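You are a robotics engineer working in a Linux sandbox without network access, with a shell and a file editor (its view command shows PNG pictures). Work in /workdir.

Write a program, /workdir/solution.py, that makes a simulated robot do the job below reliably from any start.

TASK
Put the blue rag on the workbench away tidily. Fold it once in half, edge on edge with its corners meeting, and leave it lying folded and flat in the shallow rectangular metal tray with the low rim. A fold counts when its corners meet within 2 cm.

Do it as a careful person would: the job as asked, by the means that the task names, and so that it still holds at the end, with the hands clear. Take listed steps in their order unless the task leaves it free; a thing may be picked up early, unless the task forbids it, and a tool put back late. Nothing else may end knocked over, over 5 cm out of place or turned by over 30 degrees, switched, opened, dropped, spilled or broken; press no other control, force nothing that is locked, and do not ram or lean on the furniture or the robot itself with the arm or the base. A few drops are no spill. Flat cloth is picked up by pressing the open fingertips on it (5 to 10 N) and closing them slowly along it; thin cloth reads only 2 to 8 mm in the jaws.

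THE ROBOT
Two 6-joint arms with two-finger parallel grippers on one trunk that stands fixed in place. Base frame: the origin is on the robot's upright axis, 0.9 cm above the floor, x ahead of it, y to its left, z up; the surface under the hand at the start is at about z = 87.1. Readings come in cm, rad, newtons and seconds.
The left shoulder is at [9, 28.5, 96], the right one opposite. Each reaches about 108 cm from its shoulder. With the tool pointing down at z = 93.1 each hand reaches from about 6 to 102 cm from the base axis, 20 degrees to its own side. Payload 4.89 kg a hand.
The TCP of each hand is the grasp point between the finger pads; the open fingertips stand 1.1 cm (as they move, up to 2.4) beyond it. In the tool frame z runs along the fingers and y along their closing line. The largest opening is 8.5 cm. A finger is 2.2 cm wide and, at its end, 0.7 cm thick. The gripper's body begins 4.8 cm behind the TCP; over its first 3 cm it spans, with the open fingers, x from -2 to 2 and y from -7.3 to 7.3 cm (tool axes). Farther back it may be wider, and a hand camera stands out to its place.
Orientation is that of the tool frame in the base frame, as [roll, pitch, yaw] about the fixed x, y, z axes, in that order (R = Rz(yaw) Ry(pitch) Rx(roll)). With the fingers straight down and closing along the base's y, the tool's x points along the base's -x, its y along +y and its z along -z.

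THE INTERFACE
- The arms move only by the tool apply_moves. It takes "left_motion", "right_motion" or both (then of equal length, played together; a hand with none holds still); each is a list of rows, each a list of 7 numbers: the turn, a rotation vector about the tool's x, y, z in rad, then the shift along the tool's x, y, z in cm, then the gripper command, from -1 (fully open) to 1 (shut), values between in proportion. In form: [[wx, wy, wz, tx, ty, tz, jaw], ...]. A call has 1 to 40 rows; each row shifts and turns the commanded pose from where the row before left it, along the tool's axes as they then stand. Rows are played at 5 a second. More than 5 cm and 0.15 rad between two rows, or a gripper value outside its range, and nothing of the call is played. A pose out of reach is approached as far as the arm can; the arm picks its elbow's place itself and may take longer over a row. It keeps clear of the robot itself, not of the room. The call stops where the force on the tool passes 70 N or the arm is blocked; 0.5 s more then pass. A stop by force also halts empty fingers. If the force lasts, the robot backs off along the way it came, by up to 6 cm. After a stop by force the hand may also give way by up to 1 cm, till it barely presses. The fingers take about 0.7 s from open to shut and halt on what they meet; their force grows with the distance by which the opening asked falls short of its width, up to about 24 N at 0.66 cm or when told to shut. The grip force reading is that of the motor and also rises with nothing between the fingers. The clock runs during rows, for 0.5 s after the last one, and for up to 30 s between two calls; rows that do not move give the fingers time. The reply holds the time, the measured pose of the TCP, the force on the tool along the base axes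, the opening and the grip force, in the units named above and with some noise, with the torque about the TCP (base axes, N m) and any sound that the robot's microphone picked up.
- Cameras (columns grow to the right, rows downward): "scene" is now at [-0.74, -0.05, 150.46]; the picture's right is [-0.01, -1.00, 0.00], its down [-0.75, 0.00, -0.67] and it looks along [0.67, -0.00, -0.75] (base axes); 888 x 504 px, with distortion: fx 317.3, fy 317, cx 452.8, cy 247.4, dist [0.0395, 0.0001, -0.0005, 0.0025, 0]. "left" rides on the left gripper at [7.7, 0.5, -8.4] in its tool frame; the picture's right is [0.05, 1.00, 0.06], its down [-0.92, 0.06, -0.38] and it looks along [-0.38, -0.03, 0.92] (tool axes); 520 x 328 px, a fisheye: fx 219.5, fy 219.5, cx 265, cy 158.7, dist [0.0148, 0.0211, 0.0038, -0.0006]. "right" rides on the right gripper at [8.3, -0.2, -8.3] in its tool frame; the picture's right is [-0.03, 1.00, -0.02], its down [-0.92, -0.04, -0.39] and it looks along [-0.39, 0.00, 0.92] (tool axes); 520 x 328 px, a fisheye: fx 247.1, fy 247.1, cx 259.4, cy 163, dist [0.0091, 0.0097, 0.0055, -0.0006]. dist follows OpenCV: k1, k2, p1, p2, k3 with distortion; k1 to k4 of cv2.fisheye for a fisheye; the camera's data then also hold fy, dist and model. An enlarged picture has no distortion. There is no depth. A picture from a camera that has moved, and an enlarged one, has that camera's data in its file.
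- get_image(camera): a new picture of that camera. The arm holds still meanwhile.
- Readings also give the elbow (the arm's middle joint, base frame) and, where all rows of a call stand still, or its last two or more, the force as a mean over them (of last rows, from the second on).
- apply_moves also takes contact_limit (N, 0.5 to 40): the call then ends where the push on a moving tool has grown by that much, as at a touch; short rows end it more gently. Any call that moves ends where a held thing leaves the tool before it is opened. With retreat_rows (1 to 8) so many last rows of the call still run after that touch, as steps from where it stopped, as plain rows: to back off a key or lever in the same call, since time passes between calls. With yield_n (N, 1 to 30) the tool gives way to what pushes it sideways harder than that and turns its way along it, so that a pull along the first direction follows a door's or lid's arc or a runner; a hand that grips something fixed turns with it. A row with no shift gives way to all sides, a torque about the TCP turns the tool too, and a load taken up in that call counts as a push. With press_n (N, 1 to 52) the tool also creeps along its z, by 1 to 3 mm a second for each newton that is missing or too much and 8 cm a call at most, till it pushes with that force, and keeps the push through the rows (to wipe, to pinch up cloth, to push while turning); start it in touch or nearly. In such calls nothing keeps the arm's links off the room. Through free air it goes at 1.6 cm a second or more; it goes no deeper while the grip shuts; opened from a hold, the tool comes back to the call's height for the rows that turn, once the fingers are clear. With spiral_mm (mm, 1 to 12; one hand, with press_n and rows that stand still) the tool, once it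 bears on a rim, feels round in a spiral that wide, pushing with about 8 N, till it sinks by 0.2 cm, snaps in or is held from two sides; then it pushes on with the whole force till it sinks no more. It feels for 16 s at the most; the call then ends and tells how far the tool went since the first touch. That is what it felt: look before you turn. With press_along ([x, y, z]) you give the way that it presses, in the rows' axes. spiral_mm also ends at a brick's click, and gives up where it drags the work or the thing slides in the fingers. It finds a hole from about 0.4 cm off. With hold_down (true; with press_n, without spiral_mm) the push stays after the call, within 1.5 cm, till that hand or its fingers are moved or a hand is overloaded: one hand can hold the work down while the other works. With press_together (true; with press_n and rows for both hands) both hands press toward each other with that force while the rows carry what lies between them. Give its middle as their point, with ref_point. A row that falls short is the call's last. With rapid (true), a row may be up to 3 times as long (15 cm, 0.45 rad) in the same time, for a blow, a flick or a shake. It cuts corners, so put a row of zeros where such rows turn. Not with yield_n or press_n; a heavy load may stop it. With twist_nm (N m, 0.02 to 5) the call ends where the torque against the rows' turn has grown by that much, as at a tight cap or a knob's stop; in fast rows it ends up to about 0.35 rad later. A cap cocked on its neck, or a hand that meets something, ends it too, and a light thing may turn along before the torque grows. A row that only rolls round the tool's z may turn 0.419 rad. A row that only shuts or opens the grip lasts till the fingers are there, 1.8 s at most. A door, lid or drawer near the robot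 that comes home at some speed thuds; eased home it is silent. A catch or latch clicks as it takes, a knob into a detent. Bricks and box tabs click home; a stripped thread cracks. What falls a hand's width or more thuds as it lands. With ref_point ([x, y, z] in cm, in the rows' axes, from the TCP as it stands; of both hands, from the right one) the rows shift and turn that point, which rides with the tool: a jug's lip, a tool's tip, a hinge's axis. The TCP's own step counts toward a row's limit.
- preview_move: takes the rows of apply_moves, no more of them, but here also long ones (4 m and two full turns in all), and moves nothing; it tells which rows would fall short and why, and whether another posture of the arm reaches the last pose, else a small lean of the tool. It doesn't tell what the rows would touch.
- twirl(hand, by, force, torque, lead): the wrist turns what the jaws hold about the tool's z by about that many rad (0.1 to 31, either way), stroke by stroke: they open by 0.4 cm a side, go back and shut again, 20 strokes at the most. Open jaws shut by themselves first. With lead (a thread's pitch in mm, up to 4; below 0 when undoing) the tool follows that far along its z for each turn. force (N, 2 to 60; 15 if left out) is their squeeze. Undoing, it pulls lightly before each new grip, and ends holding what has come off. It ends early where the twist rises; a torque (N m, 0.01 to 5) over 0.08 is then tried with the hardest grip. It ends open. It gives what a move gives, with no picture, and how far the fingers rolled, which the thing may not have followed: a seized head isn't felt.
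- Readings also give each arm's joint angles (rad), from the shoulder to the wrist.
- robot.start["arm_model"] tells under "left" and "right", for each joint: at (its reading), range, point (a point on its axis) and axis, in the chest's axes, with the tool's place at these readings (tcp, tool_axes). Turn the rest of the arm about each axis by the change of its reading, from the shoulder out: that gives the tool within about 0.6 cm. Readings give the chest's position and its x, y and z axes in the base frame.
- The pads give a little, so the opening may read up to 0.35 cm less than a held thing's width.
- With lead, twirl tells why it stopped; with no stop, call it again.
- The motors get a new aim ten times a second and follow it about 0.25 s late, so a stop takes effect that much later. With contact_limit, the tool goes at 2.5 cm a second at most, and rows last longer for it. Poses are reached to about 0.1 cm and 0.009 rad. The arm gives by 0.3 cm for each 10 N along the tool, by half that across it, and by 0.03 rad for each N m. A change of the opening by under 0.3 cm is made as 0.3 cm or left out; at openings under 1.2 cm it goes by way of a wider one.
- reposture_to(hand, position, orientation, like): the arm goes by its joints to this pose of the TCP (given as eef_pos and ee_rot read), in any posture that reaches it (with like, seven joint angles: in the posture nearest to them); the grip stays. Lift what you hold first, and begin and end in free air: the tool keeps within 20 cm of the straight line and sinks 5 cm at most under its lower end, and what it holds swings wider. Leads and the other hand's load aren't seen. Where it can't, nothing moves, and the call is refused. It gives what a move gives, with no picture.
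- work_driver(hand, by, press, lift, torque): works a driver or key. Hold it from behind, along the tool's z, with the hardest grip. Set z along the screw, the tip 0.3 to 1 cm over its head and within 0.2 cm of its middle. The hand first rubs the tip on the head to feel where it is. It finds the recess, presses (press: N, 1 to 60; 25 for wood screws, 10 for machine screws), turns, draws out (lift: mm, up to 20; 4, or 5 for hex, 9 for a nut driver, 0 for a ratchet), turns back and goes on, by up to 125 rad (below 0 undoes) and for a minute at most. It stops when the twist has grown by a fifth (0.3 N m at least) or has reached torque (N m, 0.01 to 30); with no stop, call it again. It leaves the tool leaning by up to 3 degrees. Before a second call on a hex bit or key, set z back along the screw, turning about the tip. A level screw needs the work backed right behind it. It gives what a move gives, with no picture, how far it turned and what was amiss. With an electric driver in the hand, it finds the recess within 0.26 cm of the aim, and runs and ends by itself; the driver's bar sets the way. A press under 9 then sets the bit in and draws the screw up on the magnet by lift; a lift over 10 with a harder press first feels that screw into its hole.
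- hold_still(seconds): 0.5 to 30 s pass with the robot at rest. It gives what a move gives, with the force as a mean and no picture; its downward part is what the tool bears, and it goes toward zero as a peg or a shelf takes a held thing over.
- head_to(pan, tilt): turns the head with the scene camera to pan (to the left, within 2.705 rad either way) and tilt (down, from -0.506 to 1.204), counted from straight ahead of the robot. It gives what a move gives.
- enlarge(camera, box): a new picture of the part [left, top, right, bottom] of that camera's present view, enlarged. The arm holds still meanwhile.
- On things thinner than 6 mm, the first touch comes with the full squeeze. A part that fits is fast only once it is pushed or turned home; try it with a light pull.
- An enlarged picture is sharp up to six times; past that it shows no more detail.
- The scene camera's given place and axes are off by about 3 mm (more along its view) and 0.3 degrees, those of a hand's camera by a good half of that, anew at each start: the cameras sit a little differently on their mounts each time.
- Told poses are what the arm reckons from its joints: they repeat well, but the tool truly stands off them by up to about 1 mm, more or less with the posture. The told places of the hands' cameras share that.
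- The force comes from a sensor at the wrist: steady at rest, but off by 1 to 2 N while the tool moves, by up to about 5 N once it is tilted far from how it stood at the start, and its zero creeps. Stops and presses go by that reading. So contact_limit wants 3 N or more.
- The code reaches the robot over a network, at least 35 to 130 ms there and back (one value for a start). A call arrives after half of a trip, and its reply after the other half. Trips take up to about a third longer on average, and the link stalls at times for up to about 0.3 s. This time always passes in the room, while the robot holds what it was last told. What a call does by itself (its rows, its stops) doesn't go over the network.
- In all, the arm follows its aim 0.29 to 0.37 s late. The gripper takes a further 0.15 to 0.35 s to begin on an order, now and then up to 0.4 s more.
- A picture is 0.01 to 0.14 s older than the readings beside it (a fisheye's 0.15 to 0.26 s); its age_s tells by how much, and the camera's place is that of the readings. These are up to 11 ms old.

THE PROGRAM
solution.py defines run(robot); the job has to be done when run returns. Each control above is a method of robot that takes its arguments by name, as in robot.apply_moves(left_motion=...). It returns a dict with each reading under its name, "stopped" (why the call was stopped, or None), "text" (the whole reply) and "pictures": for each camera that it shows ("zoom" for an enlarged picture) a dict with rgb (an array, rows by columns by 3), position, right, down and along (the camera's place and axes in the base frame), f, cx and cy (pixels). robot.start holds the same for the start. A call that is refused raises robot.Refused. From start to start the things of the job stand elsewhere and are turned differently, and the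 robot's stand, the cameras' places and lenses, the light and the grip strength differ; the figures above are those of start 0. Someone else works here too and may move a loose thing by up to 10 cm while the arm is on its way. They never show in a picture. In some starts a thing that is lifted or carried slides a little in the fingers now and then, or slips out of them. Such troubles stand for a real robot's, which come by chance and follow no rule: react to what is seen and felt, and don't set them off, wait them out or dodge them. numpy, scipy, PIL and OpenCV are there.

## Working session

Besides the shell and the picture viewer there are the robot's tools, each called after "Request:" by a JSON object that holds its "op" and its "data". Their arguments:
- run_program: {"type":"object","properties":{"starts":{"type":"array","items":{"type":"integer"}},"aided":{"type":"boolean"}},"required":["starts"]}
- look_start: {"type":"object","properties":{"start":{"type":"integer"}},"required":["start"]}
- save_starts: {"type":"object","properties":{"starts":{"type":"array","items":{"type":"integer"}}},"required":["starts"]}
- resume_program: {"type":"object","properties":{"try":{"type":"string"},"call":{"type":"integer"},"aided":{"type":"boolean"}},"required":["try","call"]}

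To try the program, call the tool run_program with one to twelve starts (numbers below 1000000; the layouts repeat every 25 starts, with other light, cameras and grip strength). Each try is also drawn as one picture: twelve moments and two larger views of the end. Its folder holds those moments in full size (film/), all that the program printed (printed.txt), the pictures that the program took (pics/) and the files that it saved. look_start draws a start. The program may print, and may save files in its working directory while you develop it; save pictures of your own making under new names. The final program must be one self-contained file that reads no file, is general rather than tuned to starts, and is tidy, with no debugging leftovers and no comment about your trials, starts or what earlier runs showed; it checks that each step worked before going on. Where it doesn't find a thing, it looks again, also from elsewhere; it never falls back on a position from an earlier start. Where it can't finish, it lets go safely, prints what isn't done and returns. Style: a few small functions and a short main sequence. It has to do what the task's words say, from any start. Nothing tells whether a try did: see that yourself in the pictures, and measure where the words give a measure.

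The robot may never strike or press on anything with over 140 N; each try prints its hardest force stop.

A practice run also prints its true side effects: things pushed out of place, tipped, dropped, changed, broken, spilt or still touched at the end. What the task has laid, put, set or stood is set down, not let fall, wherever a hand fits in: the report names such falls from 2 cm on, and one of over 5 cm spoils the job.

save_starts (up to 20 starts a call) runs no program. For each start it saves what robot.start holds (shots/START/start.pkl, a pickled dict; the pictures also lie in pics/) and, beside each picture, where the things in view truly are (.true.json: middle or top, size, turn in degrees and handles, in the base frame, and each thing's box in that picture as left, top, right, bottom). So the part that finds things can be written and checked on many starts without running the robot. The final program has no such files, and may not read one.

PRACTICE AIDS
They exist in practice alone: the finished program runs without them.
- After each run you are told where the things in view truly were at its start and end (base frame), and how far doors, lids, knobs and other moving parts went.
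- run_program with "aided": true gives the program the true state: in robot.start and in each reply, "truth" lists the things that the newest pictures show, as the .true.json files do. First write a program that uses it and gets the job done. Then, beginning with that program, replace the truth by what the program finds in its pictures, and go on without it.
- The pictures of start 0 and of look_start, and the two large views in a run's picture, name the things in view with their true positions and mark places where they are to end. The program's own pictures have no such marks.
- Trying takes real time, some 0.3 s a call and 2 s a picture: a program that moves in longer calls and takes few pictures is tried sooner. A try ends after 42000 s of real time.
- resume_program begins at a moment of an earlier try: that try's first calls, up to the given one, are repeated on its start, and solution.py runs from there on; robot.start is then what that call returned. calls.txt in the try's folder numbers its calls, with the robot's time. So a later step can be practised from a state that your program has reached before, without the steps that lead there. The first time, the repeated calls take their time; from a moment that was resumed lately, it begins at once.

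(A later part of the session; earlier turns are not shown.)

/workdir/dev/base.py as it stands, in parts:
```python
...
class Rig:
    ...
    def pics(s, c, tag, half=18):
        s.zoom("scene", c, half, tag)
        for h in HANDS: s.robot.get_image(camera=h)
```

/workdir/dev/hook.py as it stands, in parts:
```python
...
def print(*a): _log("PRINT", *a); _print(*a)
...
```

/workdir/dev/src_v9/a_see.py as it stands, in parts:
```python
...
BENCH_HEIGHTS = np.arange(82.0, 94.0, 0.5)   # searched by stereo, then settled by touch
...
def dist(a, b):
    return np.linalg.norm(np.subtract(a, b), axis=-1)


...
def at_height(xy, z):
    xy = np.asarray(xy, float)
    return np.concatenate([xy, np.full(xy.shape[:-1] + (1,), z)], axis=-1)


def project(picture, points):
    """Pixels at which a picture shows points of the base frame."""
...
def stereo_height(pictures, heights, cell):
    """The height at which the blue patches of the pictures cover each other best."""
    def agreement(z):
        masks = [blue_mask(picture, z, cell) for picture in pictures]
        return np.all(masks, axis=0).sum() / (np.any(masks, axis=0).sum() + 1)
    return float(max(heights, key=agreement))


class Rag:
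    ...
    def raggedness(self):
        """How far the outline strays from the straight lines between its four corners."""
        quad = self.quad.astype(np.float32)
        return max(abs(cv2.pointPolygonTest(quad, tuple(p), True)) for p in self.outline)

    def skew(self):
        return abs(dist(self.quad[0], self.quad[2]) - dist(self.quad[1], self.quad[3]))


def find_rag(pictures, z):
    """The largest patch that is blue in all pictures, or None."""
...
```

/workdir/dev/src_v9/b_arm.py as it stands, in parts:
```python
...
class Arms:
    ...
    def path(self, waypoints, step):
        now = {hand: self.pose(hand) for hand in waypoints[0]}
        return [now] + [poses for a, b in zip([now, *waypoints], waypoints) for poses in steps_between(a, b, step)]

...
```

View /workdir/runs/027_start16/film.png

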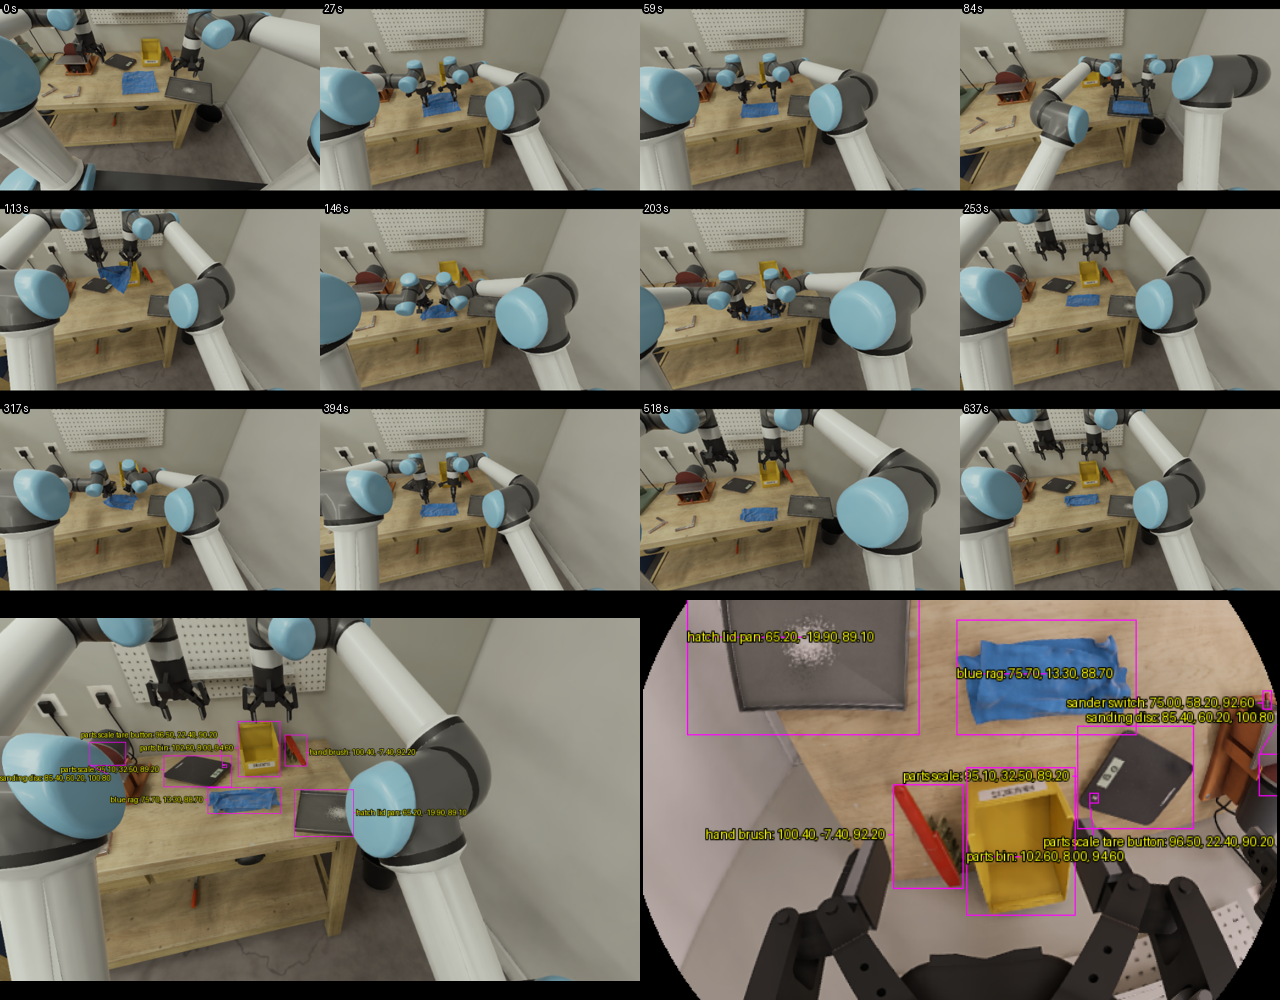

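```bash
cd /workdir; cut -c1-150 runs/027_start16/calls.txt | head -110; ls runs/027_start16/pics | grep zoom.png | tr '\n' ' '; cat dev/seq.py; cat dev/hook.py
```

```text
1 1.2 s head_to
2 1.2 s get_image
3 1.3 s get_image
4 1.4 s get_image
5 3.6 s apply_moves
6 3.6 s get_image
7 3.7 s enlarge
8 3.8 s get_image
9 3.8 s enlarge
10 4.2 s get_image
11 6.9 s apply_moves
12 6.9 s get_image
13 7.0 s enlarge
14 7.5 s get_image
15 9.8 s apply_moves
16 9.9 s get_image
17 9.9 s enlarge
18 10.0 s get_image
19 10.1 s enlarge
20 14.0 s apply_moves
21 15.7 s apply_moves
22 18.1 s apply_moves
23 18.1 s get_image
24 18.3 s get_image
25 27.5 s apply_moves
26 32.9 s apply_moves
27 39.2 s apply_moves
28 40.8 s apply_moves
29 42.1 s apply_moves
30 44.0 s apply_moves
31 46.0 s apply_moves
32 49.5 s apply_moves
33 49.6 s get_image
34 49.6 s enlarge
35 50.1 s get_image
36 52.3 s apply_moves
37 52.4 s get_image
38 52.4 s enlarge
39 52.5 s get_image
40 52.6 s enlarge
41 57.0 s apply_moves
42 58.7 s apply_moves
43 61.0 s apply_moves
44 61.1 s get_image
45 61.2 s get_image
46 64.3 s apply_moves
47 70.6 s apply_moves
48 70.7 s get_image
49 70.7 s get_image
50 76.4 s apply_moves
51 78.0 s apply_moves
52 79.1 s apply_moves
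53 80.7 s apply_moves
54 84.3 s apply_moves
55 86.5 s apply_moves
56 89.4 s apply_moves
57 92.9 s apply_moves
58 93.0 s get_image
59 93.0 s enlarge
60 93.5 s get_image
61 97.0 s apply_moves
62 97.0 s get_image
63 97.1 s enlarge
64 97.2 s get_image
65 97.2 s enlarge
66 98.9 s apply_moves
67 100.6 s apply_moves
68 102.7 s apply_moves
69 102.8 s get_image
70 102.9 s get_image
71 105.9 s apply_moves
72 113.3 s apply_moves
73 121.0 s apply_moves
74 122.0 s apply_moves
75 123.5 s apply_moves
76 126.9 s apply_moves
77 129.2 s apply_moves
78 131.5 s apply_moves
79 131.5 s get_image
80 131.6 s enlarge
81 132.1 s get_image
82 134.2 s apply_moves
83 134.2 s get_image
84 134.3 s enlarge
85 134.4 s get_image
86 134.4 s enlarge
87 135.6 s apply_moves
88 135.7 s get_image
89 135.7 s enlarge
90 135.8 s get_image
91 135.8 s enlarge
92 138.1 s apply_moves
93 139.9 s apply_moves
94 142.3 s apply_moves
95 142.3 s get_image
96 142.5 s get_image
97 146.2 s apply_moves
98 151.5 s apply_moves
99 160.2 s apply_moves
100 161.6 s apply_moves
101 162.5 s apply_moves
102 163.8 s apply_moves
103 167.2 s apply_moves
104 169.5 s apply_moves
105 172.2 s apply_moves
106 172.2 s get_image
107 172.3 s enlarge
108 172.8 s get_image
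109 174.9 s apply_moves
110 174.9 s get_image
007_zoom.png 009_zoom.png 014_zoom.png 018_zoom.png 020_zoom.png 040_zoom.png 045_zoom.png 047_zoom.png 072_zoom.png 077_zoom.png 079_zoom.png 098_zoom.png 102_zoom.png 104_zoom.png 107_zoom.png 109_zoom.png 129_zoom.png 133_zoom.png 135_zoom.png 138_zoom.png 140_zoom.png 158_zoom.png 162_zoom.png 164_zoom.png 167_zoom.png 169_zoom.png 188_zoom.png 192_zoom.png 194_zoom.png 198_zoom.png 200_zoom.png 217_zoom.png 221_zoom.png 223_zoom.png 226_zoom.png 228_zoom.png 246_zoom.png 250_zoom.png 252_zoom.png 255_zoom.png 257_zoom.png 274_zoom.png 278_zoom.png 280_zoom.png 297_zoom.png 301_zoom.png 303_zoom.png 320_zoom.png 324_zoom.png 326_zoom.png 329_zoom.png 331_zoom.png 348_zoom.png 352_zoom.png 354_zoom.png 357_zoom.png 359_zoom.png 375_zoom.png 379_zoom.png 381_zoom.png 385_zoom.png 387_zoom.png 404_zoom.png 408_zoom.png 410_zoom.png 413_zoom.png 415_zoom.png 431_zoom.png 435_zoom.png 437_zoom.png 440_zoom.png 442_zoom.png 459_zoom.png 463_zoom.png 465_zoom.png 468_zoom.png 470_zoom.png # seq.py 024_start228:2-9 ... plan views with true corners (yellow) and the grip that followed (red)
exec(open('dev/mock.py').read())
import re,os
ims=[];N=int(os.environ.get('N',8));W=int(os.environ.get('W',220))
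for a in sys.argv[1:]:
    d,r=a.split(':'); L=pickle.load(open('runs/'+d+'/looks.pkl','rb')); lo,hi=map(int,r.split('-')); G={}; k=0
    for l in open('runs/'+d+'/log.txt'):
        if l.startswith('rag_pictures'): k=int(l.split()[1])
        if 'press_n' in l and k not in G: G[k]=[eval(x) for x in re.findall(r' [lr](\[[-0-9., ]*\])',l)]
    for k in range(lo,hi+1):
        if k>=len(L): ims.append(ims[0]*0); continue
        p,near,z,tr=L[k]; im=plan_view(p[-1],z).copy(); px=lambda q:tuple(((np.array(q)[:2]-PLAN_ORIGIN)/CELL).astype(int))
        for c in eval(tr or '[]'): cv2.circle(im,px(c),3,(255,255,0),-1)
        for q in G.get(k,[]): cv2.circle(im,px(q),5,(255,0,0),2)
        im=np.rot90(cv2.getRectSubPix(im,(240,240),tuple(map(float,px(near)))))[:,::-1]; im=cv2.resize(np.ascontiguousarray(im[...,::-1]),(W,W),interpolation=cv2.INTER_AREA)
        cv2.putText(im,d[-3:]+':'+str(k),(3,12),0,.45,(0,0,255),1); ims.append(im)
while len(ims)%N: ims.append(ims[0]*0)
cv2.imwrite('dev/s.png',np.vstack([np.hstack(ims[k:k+N]) for k in range(0,len(ims),N)]))


# ================= development hook
import pickle as _pk, traceback as _tb, re as _re
np.set_printoptions(precision=1, suppress=True, linewidth=250)
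def _log(*a):
    with open("log.txt", "a") as f: f.write(" ".join(map(str, a)) + "\n")
class _Spy:
    def __init__(s, r): s.r = r; s.start = r.start; s.Refused = r.Refused; s.n = 0; s.seen = None
    def __getattr__(s, name):
        def call(**kw):
            rep = getattr(s.r, name)(**kw); s.n += 1
            if name == "apply_moves":
                hs = [h for h in SIDE if h + "_motion" in kw]
                _log(f"  {s.n} t={rep['time']} n={len(kw[hs[0]+'_motion'])}", {k: v for k, v in kw.items() if "motion" not in k} or "",
                     *[f"{h[0]}{rep[h+'_eef_pos']} F{np.array(rep[h+'_ft_force'])} w{rep[h+'_grip_width']} g{rep[h+'_grip_force']}" for h in hs],
                     *[l[:150] for l in rep["text"].split("head pan")[-1].split("\n")[1:] if "as was asked" not in l and not l.startswith("truth")], *_re.findall(r"sound.*", rep["text"]))
            if "truth" in rep:
                b = [x for x in rep["truth"] if x["name"] == "hand brush"]
                if b and b[0].get("middle") != s.__dict__.get("brush"): s.brush = b[0].get("middle"); _log("  BRUSH", s.n, s.brush)
                t = [x for x in rep["truth"] if x["name"] == "blue rag"]
                if t and str(t[0]["own_corners"]) != s.seen:
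                    t = t[0]; s.seen = str(t["own_corners"]); C = np.array(t["own_corners"]); d = dist(C, np.roll(C, -1, 0)); d = min(d[::2], d[1::2], key=sum); s.h = "h%.1f" % (t["top_z"] - C[:, 2].min()); _log(f"  {s.n} TRUE", t["own_corners"], "h%.1f" % (t["top_z"] - C[:, 2].min()), t["lies_open"], "MEET", d)
            return rep
        return call
def _wrap(name, show):
    f = globals()[name]
    def g(*a, **k):
        if show is None: _log(name.upper())
        r = f(*a, **k)
        if show: _log(name, show(r, *a))
        return r
    globals()[name] = g
_looks = []
def _show_rag(r, *a):
    return r and f"c{r.centre} A{r.area:.0f} sides{r.sides} box {r.length:.1f}x{r.width:.1f} rag{r.raggedness():.1f} skew{r.skew():.1f} ang{np.degrees(r.angles[r.corners]).astype(int)}"
def _keep(p, arms, near, z, *a):
    _looks.append((p, near, z, arms.robot.seen)); _pk.dump(_looks, open("looks.pkl", "wb")); return len(_looks) - 1
_wrap("look", lambda r, arms, b: _show_rag(b.rag) + f" open {is_open(b)} folded {is_folded(b)} margin {b.tray.margin(b.rag.outline):.1f} z {b.z:.1f} size {b.size:.1f}"); _wrap("rag_pictures", _keep)
_wrap("misfit", lambda r, *a: np.round(r, 1))
_wrap("plan_landing", lambda r, p, b: f"yaw {r.over.yaw:.2f} way {r.way} aside {r.aside} cost {r.cost(b):.2f}"); _wrap("find_tray", lambda r, *a: r and f"{r.centre} {np.degrees(heading(r.axis)):.0f} {r.size} {r.score:.2f}")
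for _n in ("spread", "fold", "put_in_tray", "let_go", "draw_out"):
    if _n in globals(): _wrap(_n, None)
_pinch = pinch; _st = {}
def _stat(r, arms, bench):
    if not (arms.robot.seen and bench.doubled and "C" in _st): return ""
    C0, p = _st["C"], _st["pair"]; C1 = np.array(eval(arms.robot.seen)); out = []
    a = (C0[:, :2] - p.place) @ direction(p.yaw); l = (C0[:, :2] - p.place) @ left_of(direction(p.yaw))
    V = unit(C1[l > 0].mean(0) - C1[l < 0].mean(0))[:2]
    for sd in (1, -1):
        near, far = np.argmax(sd * l - a), np.argmax(sd * l + a); d = C1[near] - C1[far]
        out.append(np.array([-d[:2] @ bench.lead, d[:2] @ V, np.linalg.norm(d)]))
    _log("STAT L", out[0], "R", out[1], arms.robot.h); return ""
_wrap("look", _stat)
def pinch(arms, bench, pair, *a, **k):
    if pair.twist and not pair.scoop: _st.update(pair=pair, C=np.array(eval(arms.robot.seen or "[]")))
    _log(f"PINCH {pair.place} yaw {pair.yaw:.2f} span {pair.span:.1f} tilt {pair.tilt}"); _pinch(arms, bench, pair, *a, **k)
    _log("GRIP", *[arms.readings[h + "_grip_width"] for h in pair.hands])
_print = print
def print(*a): _log("PRINT", *a); _print(*a)
_run = run
def run(robot):
    t = [x for x in robot.start.get("truth", []) if x["name"] == "blue rag"]
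    if t and "VAR" in globals():
        k = int(np.argmin(dist(_LAYOUTS, np.array(t[0]["own_corners"])[[0, 2], :2].ravel()))); P.update(VAR.get(k, {})); _log("VAR", k, VAR.get(k))
    try: _run(_Spy(robot))
    except Exception as e:
        _log(_tb.format_exc()); print("EXC", repr(e)[:200])
_LAYOUTS = [[61.4, -3.4, 82.7, 23.2], [60.1, -16.3, 85.6, 6.4], [61.8, -9.9, 73.9, -0.9], [63.7, -0.2, 84.5, 26.9], [62.1, -14.2, 85.8, 7.7], [65.4, -12.8, 87.2, 13.0], [67.8, -12.8, 91.5, 11.8], [64.6, -1.9, 79.4, 11.0], [68.2, -0.4, 89.0, 26.7], [65.9, -11.3, 89.6, 13.2], [71.1, -7.0, 86.4, 23.1], [64.6, -12.4, 89.1, 11.4], [66.2, -11.0, 90.2, 12.8]]
```

```bash
cd /workdir; cat dev/mock.py | head -40; cat runs/027_start16/pics/077_zoom.json
```

```text
# kinematic stand-in for dry runs of the motion code
import sys,time,pickle,glob
exec(open('/workdir/src/a_see.py').read()+open('/workdir/src/b_arm.py').read()+open('/workdir/src/c_act.py').read())
np.set_printoptions(precision=1,suppress=True,linewidth=200)
class Mock:
    class Refused(Exception): pass
    def __init__(s,z):
        s.z=z; s.p={h:np.array([70.,14*SIDE[h],119]) for h in SIDE}; s.R={h:fingers_down() for h in SIDE}; s.w=dict.fromkeys(SIDE,8.5); s.start=s.rep(None); s.rows=0; s.worst=9; s.lean=0
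    def rep(s,st):
        r={"stopped":st,"text":""}
        for h in SIDE: r.update({h+"_eef_pos":s.p[h].copy(),h+"_ee_rot":s.R[h].as_euler("xyz"),h+"_grip_width":max(.2,s.w[h]),h+"_grip_force":20})
        return r
    def apply_moves(s,**k):
        hs=[h for h in SIDE if h+"_motion" in k]; n=len(k[hs[0]+"_motion"]); assert 0<n<=40
        for i in range(n):
            s.rows+=1
            for h in hs:
                r=np.array(k[h+"_motion"][i]); assert np.linalg.norm(r[:3])<=.15 and np.linalg.norm(r[3:6])<=5 and abs(r[6])<=1,r
                s.p[h]=s.p[h]+s.R[h].apply(r[3:6]); s.R[h]=s.R[h]*Rotation.from_rotvec(r[:3]); s.w[h]=(1-r[6])*4.25
            P={h:Pose(s.p[h]+s.R[h].apply([0,0,TIP]),s.R[h],0) for h in SIDE}
            s.worst=min(s.worst,min(room(P))); s.lean=max(s.lean,*[np.arccos(min(1,-s.R[h].apply(UP)[2])) for h in SIDE])
            if "contact_limit" in k and any(P[h].tip[2]<s.z for h in hs): return s.rep("touch")
        return s.rep(None)
def truth_of(k):
    import json
    T=[t for f in glob.glob(f'/workdir/shots/{k}/pics/*.true.json') for t in (lambda j:j['things'] if isinstance(j,dict) else j)(json.load(open(f)))]
    t=[t for t in T if t['name']=='hatch lid pan' and 'top' in t][0]
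    return Tray(np.array(t['top'][:2]),direction(np.radians(t['yaw'])),np.array([28.6,19.6]),1),t['top'][2]
misfit=lambda *a:0
Arms.picture=lambda *a:None
{"position": [55.62, -8.54, 127.67], "right": [-0.0219, 0.9977, 0.0645], "down": [0.8645, -0.0135, 0.5026], "along": [0.5023, 0.0667, -0.8621], "f": 324.5, "cx": 444.6, "cy": 418.6, "age_s": 0.195}# notes
```

```bash
cd /workdir; python3 -c "
import cv2,numpy as np
d='runs/027_start16/pics/'
ims=[cv2.imread(d+n+'_zoom.png') for n in ['018','020','045','047','077','079']]
print([i.shape for i in ims])
ims=[cv2.resize(i,(520,int(520*i.shape[0]/i.shape[1]))) for i in ims]
H=max(i.shape[0] for i in ims)
ims=[cv2.copyMakeBorder(i,0,H-i.shape[0],0,0,0) for i in ims]
cv2.imwrite('dev/s.png',np.vstack([np.hstack(ims[2:4]),np.hstack(ims[4:6])]))
"
```

```text
[(520, 520, 3), (520, 520, 3), (520, 520, 3), (520, 520, 3), (520, 520, 3), (520, 520, 3)]
```

View /workdir/dev/s.png

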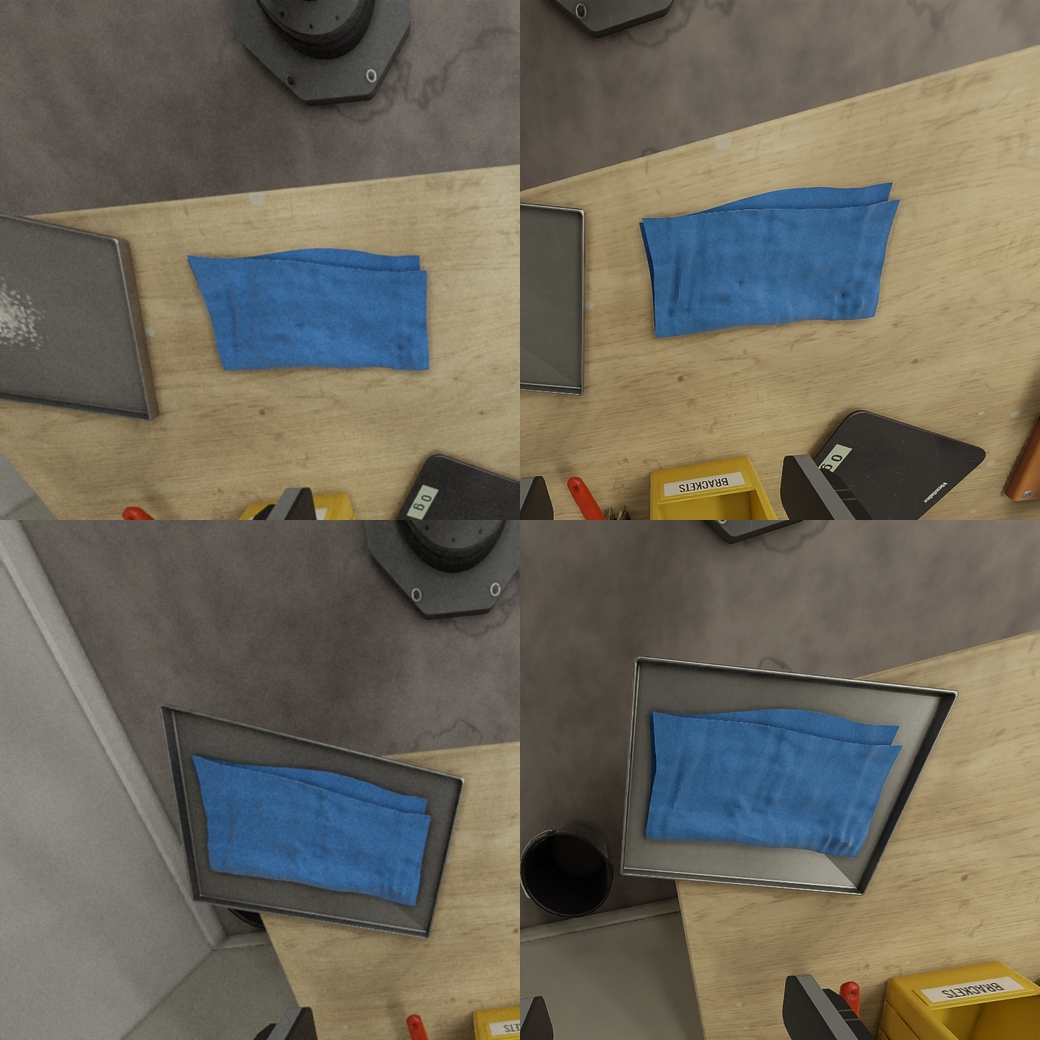

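```bash
cd /workdir; cat > dev/pics.py <<'EOF'
# helpers to replay the pictures of an unhooked run
exec(open('/workdir/dev/mock.py').read())
import json,os,re
def load(d,n):
    f=glob.glob(f'/workdir/runs/{d}/pics/{n:03d}_*.png')[0]
    p=json.load(open(f[:-4]+'.json')); p['rgb']=cv2.imread(f)[...,::-1].copy(); return p
def pairs(d):
    N=sorted(int(os.path.basename(f)[:3]) for f in glob.glob(f'/workdir/runs/{d}/pics/*_zoom.png'))
    return [(a,b) for a,b in zip(N,N[1:]) if b==a+2]
def show(r): return f"c{r.centre} A{r.area:.0f} sides{r.sides} box {r.length:.1f}x{r.width:.1f} rag{r.raggedness():.1f} skew{r.skew():.1f}"
def zof(P):
    z=stereo_height(P,BENCH_HEIGHTS,.5); return stereo_height(P,z+np.arange(-.5,.6,.1),.25)
def crop(p,z,c,W=330,R=16):
    g=np.stack(np.meshgrid(np.linspace(R,-R,W),np.linspace(R,-R,W),indexing='ij'),-1)+c
    return cv2.remap(p['rgb'],project(p,at_height(g,z)).astype(np.float32),None,cv2.INTER_CUBIC)[...,::-1].copy()
EOF
python3 - <<'EOF'
exec(open('/workdir/dev/pics.py').read())
d='027_start16'; PP=pairs(d); ims=[]
for k,pr in enumerate(PP[:4]):
    P=[load(d,n) for n in pr]
    if k==0: z=zof(P); print(z)
    r=find_rag(P,z-.2); print(pr,show(r),zof(P))
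    ims.append(crop(P[0 if k==0 else 1],z,r.centre,480))
cv2.imwrite('/workdir/dev/s.png',np.vstack([np.hstack(ims[:2]),np.hstack(ims[2:])]))
EOF
```

```text
88.8
(7, 9) c[71.6 13.7] A544 sides[23.2 23.  22.5 23.8] box 24.6x24.2 rag1.1 skew0.4 88.8
(18, 20) c[71.6 13.7] A544 sides[23.2 23.3 22.5 23.6] box 24.6x24.2 rag1.1 skew0.3 88.9
(45, 47) c[65.3 13.7] A283 sides[11.7 23.5 12.4 22.8] box 24.2x12.9 rag0.9 skew1.1 88.9
(77, 79) c[ 64.5 -19.9] A294 sides[11.8 23.5 12.7 23.5] box 24.8x13.3 rag0.9 skew1.2 89.3
```

View /workdir/dev/s.png

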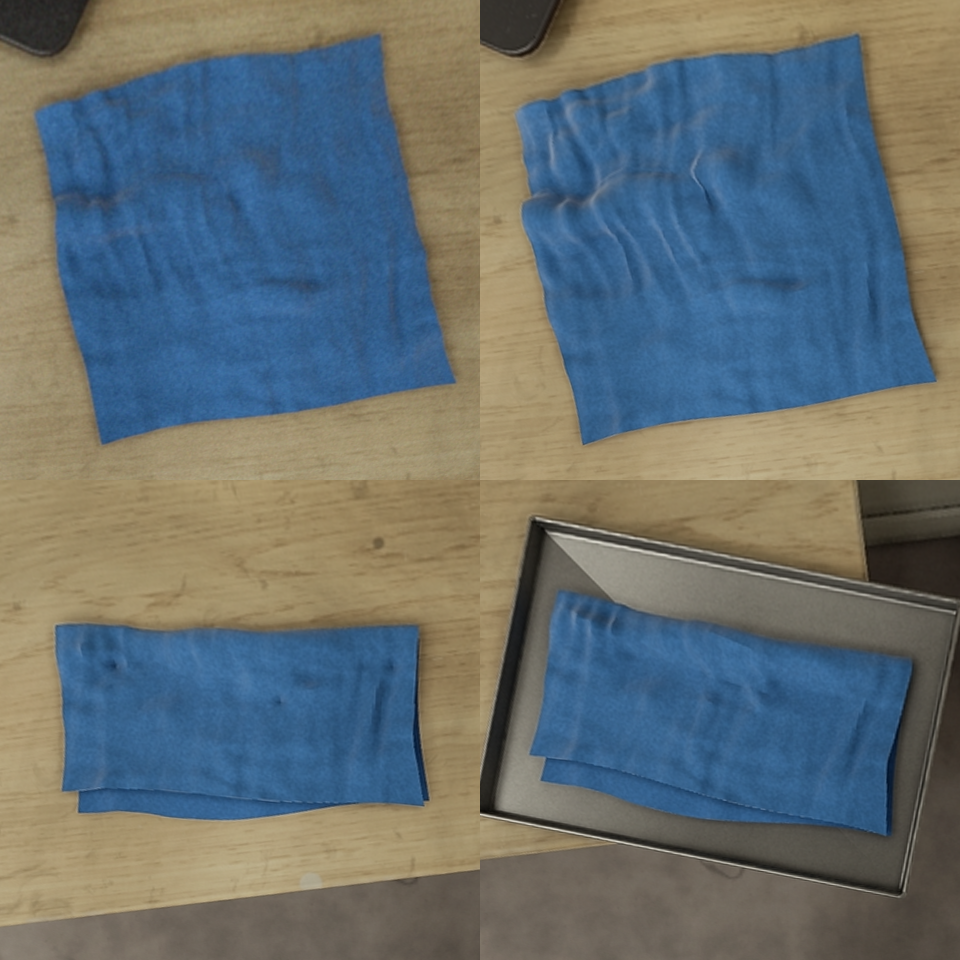

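```bash
cd /workdir; cat > dev/ends.py <<'EOF'
# ends.py NNN : first and last look of every start of an unhooked run
exec(open('/workdir/dev/pics.py').read())
first=[];last=[]
for d in sorted(glob.glob(f'/workdir/runs/{sys.argv[1]}_*'),key=lambda d:int(d.split('start')[-1])):
    d=os.path.basename(d); PP=pairs(d); z=None; prev=None
    for k,pr in enumerate(PP[:7]):
        P=[load(d,n) for n in pr]
        if z is None: z=zof(P)
        r=find_rag(P,z-.2)
        if r is None: continue
        if '-v' in sys.argv and not (prev and abs(prev.area-r.area)<8 and dist(prev.centre,r.centre)<.7): print(d[4:],pr[0],show(r))
        prev=r
        if k==1: first.append(crop(P[1],z,r.centre,300,17)); cv2.putText(first[-1],d[9:],(3,15),0,.6,(0,0,255),2)
    P=[load(d,n) for n in PP[-1]]; r=find_rag(P,z); last.append(crop(P[1],z+.3,r.centre,360,17)); cv2.putText(last[-1],d[9:],(3,15),0,.6,(0,0,255),2)
for name,ims in (('f',first),('s',last)):
    while len(ims)%4: ims.append(ims[0]*0)
    cv2.imwrite(f'/workdir/dev/{name}.png',np.vstack([np.hstack(ims[k:k+4]) for k in range(0,len(ims),4)]))
EOF
python3 dev/ends.py 027 -v
```

```text
start13 7 c[72.7  1.6] A442 sides[23.9 11.9 22.7 23.2] box 24.0x23.5 rag3.5 skew7.7
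start13 44 c[70.4  1.5] A519 sides[22.3 22.8 22.8 22.6] box 24.0x23.5 rag1.2 skew0.1
start13 70 c[67.5  1.2] A255 sides[11.2 23.1 11.3 22.4] box 23.7x11.7 rag0.6 skew1.3
start13 101 c[ 66.4 -32.1] A270 sides[11.4 23.3 11.3 23.1] box 24.5x12.1 rag0.6 skew1.7
start14 7 c[74.2  5.6] A462 sides[22.7 12.7 23.9 23.5] box 24.0x23.9 rag2.7 skew1.8
start14 44 c[72.2  6.3] A526 sides[22.9 19.7 23.9 22.6] box 24.1x24.1 rag2.9 skew0.9
start14 73 c[73.4  4.7] A528 sides[22.7 22.5 22.6 23.1] box 24.1x24.0 rag1.2 skew0.6
start14 98 c[69.7  5.5] A271 sides[10.8 22.7 11.1 23.6] box 24.2x12.1 rag0.9 skew0.9
start14 127 c[ 75.5 -23.4] A291 sides[23.8 11.7 22.6 11.2] box 24.8x12.9 rag1.1 skew0.3
start15 7 c[74.8  5.1] A560 sides[23.5 23.5 23.5 23.9] box 24.8x24.5 rag0.9 skew0.2
start15 46 c[68.4  5.1] A274 sides[11.7 23.6 11.7 23.6] box 24.7x12.1 rag0.5 skew1.2
start15 79 c[ 71.1 -27.8] A286 sides[24.1 11.5 23.7 11.7] box 25.3x12.3 rag0.9 skew1.3
start16 7 c[71.6 13.7] A544 sides[23.2 23.  22.5 23.8] box 24.6x24.2 rag1.1 skew0.4
start16 45 c[65.3 13.7] A283 sides[11.7 23.5 12.4 22.8] box 24.2x12.9 rag0.9 skew1.1
start16 77 c[ 64.5 -19.9] A294 sides[11.8 23.5 12.7 23.5] box 24.8x13.3 rag0.9 skew1.2
start16 102 c[63.  14.1] A250 sides[10.9 21.6 12.2 21.4] box 23.5x12.2 rag1.4 skew3.4
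start16 133 c[74.8 12.5] A279 sides[11.5 23.  12.  22.5] box 24.4x12.7 rag0.9 skew1.6
start17 7 c[74.8  0.6] A551 sides[22.4 23.3 23.5 23.8] box 24.7x24.4 rag1.2 skew0.6
start17 65 c[68.7  0.7] A275 sides[11.2 23.  11.5 23.3] box 24.1x12.5 rag1.1 skew0.5
start17 96 c[ 68.1 -27. ] A300 sides[12.1 24.  11.7 23.2] box 24.9x13.3 rag1.2 skew0.3
start18 7 c[75.5 -6.7] A567 sides[23.5 23.6 23.5 24. ] box 24.8x24.7 rag0.9 skew0.3
start18 51 c[69.2 -6.7] A278 sides[12.  23.5 11.7 23.8] box 24.6x12.3 rag0.4 skew1.4
start18 82 c[ 64.6 -35.7] A284 sides[11.9 23.7 11.3 24. ] box 24.9x12.5 rag0.7 skew1.5
start19 7 c[73.5  6.9] A483 sides[23.1 22.5 16.8 23.4] box 23.7x23.3 rag2.6 skew1.9
start19 44 c[70.9  8. ] A512 sides[21.6 23.  22.8 22.6] box 24.2x23.4 rag1.2 skew1.7
start19 71 c[68.   7.1] A263 sides[11.3 23.1 10.9 23.6] box 24.0x12.0 rag0.9 skew1.2
start19 102 c[ 70.3 -23. ] A281 sides[11.7 23.2 11.4 23.4] box 24.2x12.7 rag1.0 skew0.7
start20 7 c[72.9 -5.5] A555 sides[23.3 23.5 23.2 23.6] box 24.5x24.5 rag0.9 skew0.3
start20 48 c[67.2 -5.5] A274 sides[11.5 23.4 11.4 23.3] box 24.3x12.5 rag0.9 skew0.6
start20 80 c[ 63. -38.] A281 sides[23.2 11.5 23.5 11.5] box 24.7x12.5 rag0.9 skew1.3
start21 7 c[74.6  3.5] A532 sides[23.  23.1 22.5 23.1] box 24.1x23.8 rag1.1 skew0.2
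start21 44 c[68.8  3.4] A263 sides[11.1 23.3 11.3 23.5] box 24.4x12.2 rag1.0 skew1.1
start21 76 c[ 74.8 -27.1] A278 sides[23.7 11.4 23.8 11.6] box 24.7x12.5 rag0.9 skew0.5
start22 7 c[72.8 -0.6] A539 sides[21.2 23.6 23.4 23.4] box 24.9x24.0 rag1.2 skew0.0
start22 44 c[69.1 -1.3] A553 sides[23.1 23.5 23.5 23.2] box 24.5x24.3 rag1.0 skew0.2
start22 70 c[66.7 -1. ] A277 sides[11.8 23.3 11.6 23.5] box 24.2x12.4 rag0.6 skew1.0
start22 100 c[ 70.8 -29.2] A285 sides[23.9 11.7 24.1 11.4] box 24.8x12.6 rag0.8 skew0.5
start23 7 c[74.6 18.1] A472 sides[23.9 23.5 23.1 14.7] box 25.1x23.6 rag1.2 skew5.4
start23 46 c[71.8 17.5] A547 sides[23.  22.5 23.3 23.4] box 24.4x24.2 rag1.1 skew0.6
start23 73 c[67.7 18.6] A270 sides[11.6 23.4 11.4 23.4] box 24.3x12.4 rag0.8 skew1.0
start23 103 c[ 73.6 -14.6] A282 sides[11.7 23.1 11.4 24. ] box 24.9x12.6 rag1.0 skew1.0
start24 7 c[79.2  5.8] A553 sides[23.1 23.5 23.  23.7] box 24.8x24.2 rag1.0 skew0.3
start24 47 c[73.2  5.6] A270 sides[11.8 23.6 11.6 23.6] box 24.5x11.9 rag0.4 skew1.5
start24 78 c[ 77.6 -23.7] A279 sides[11.8 23.8 11.4 24. ] box 24.9x12.3 rag0.6 skew1.5
```

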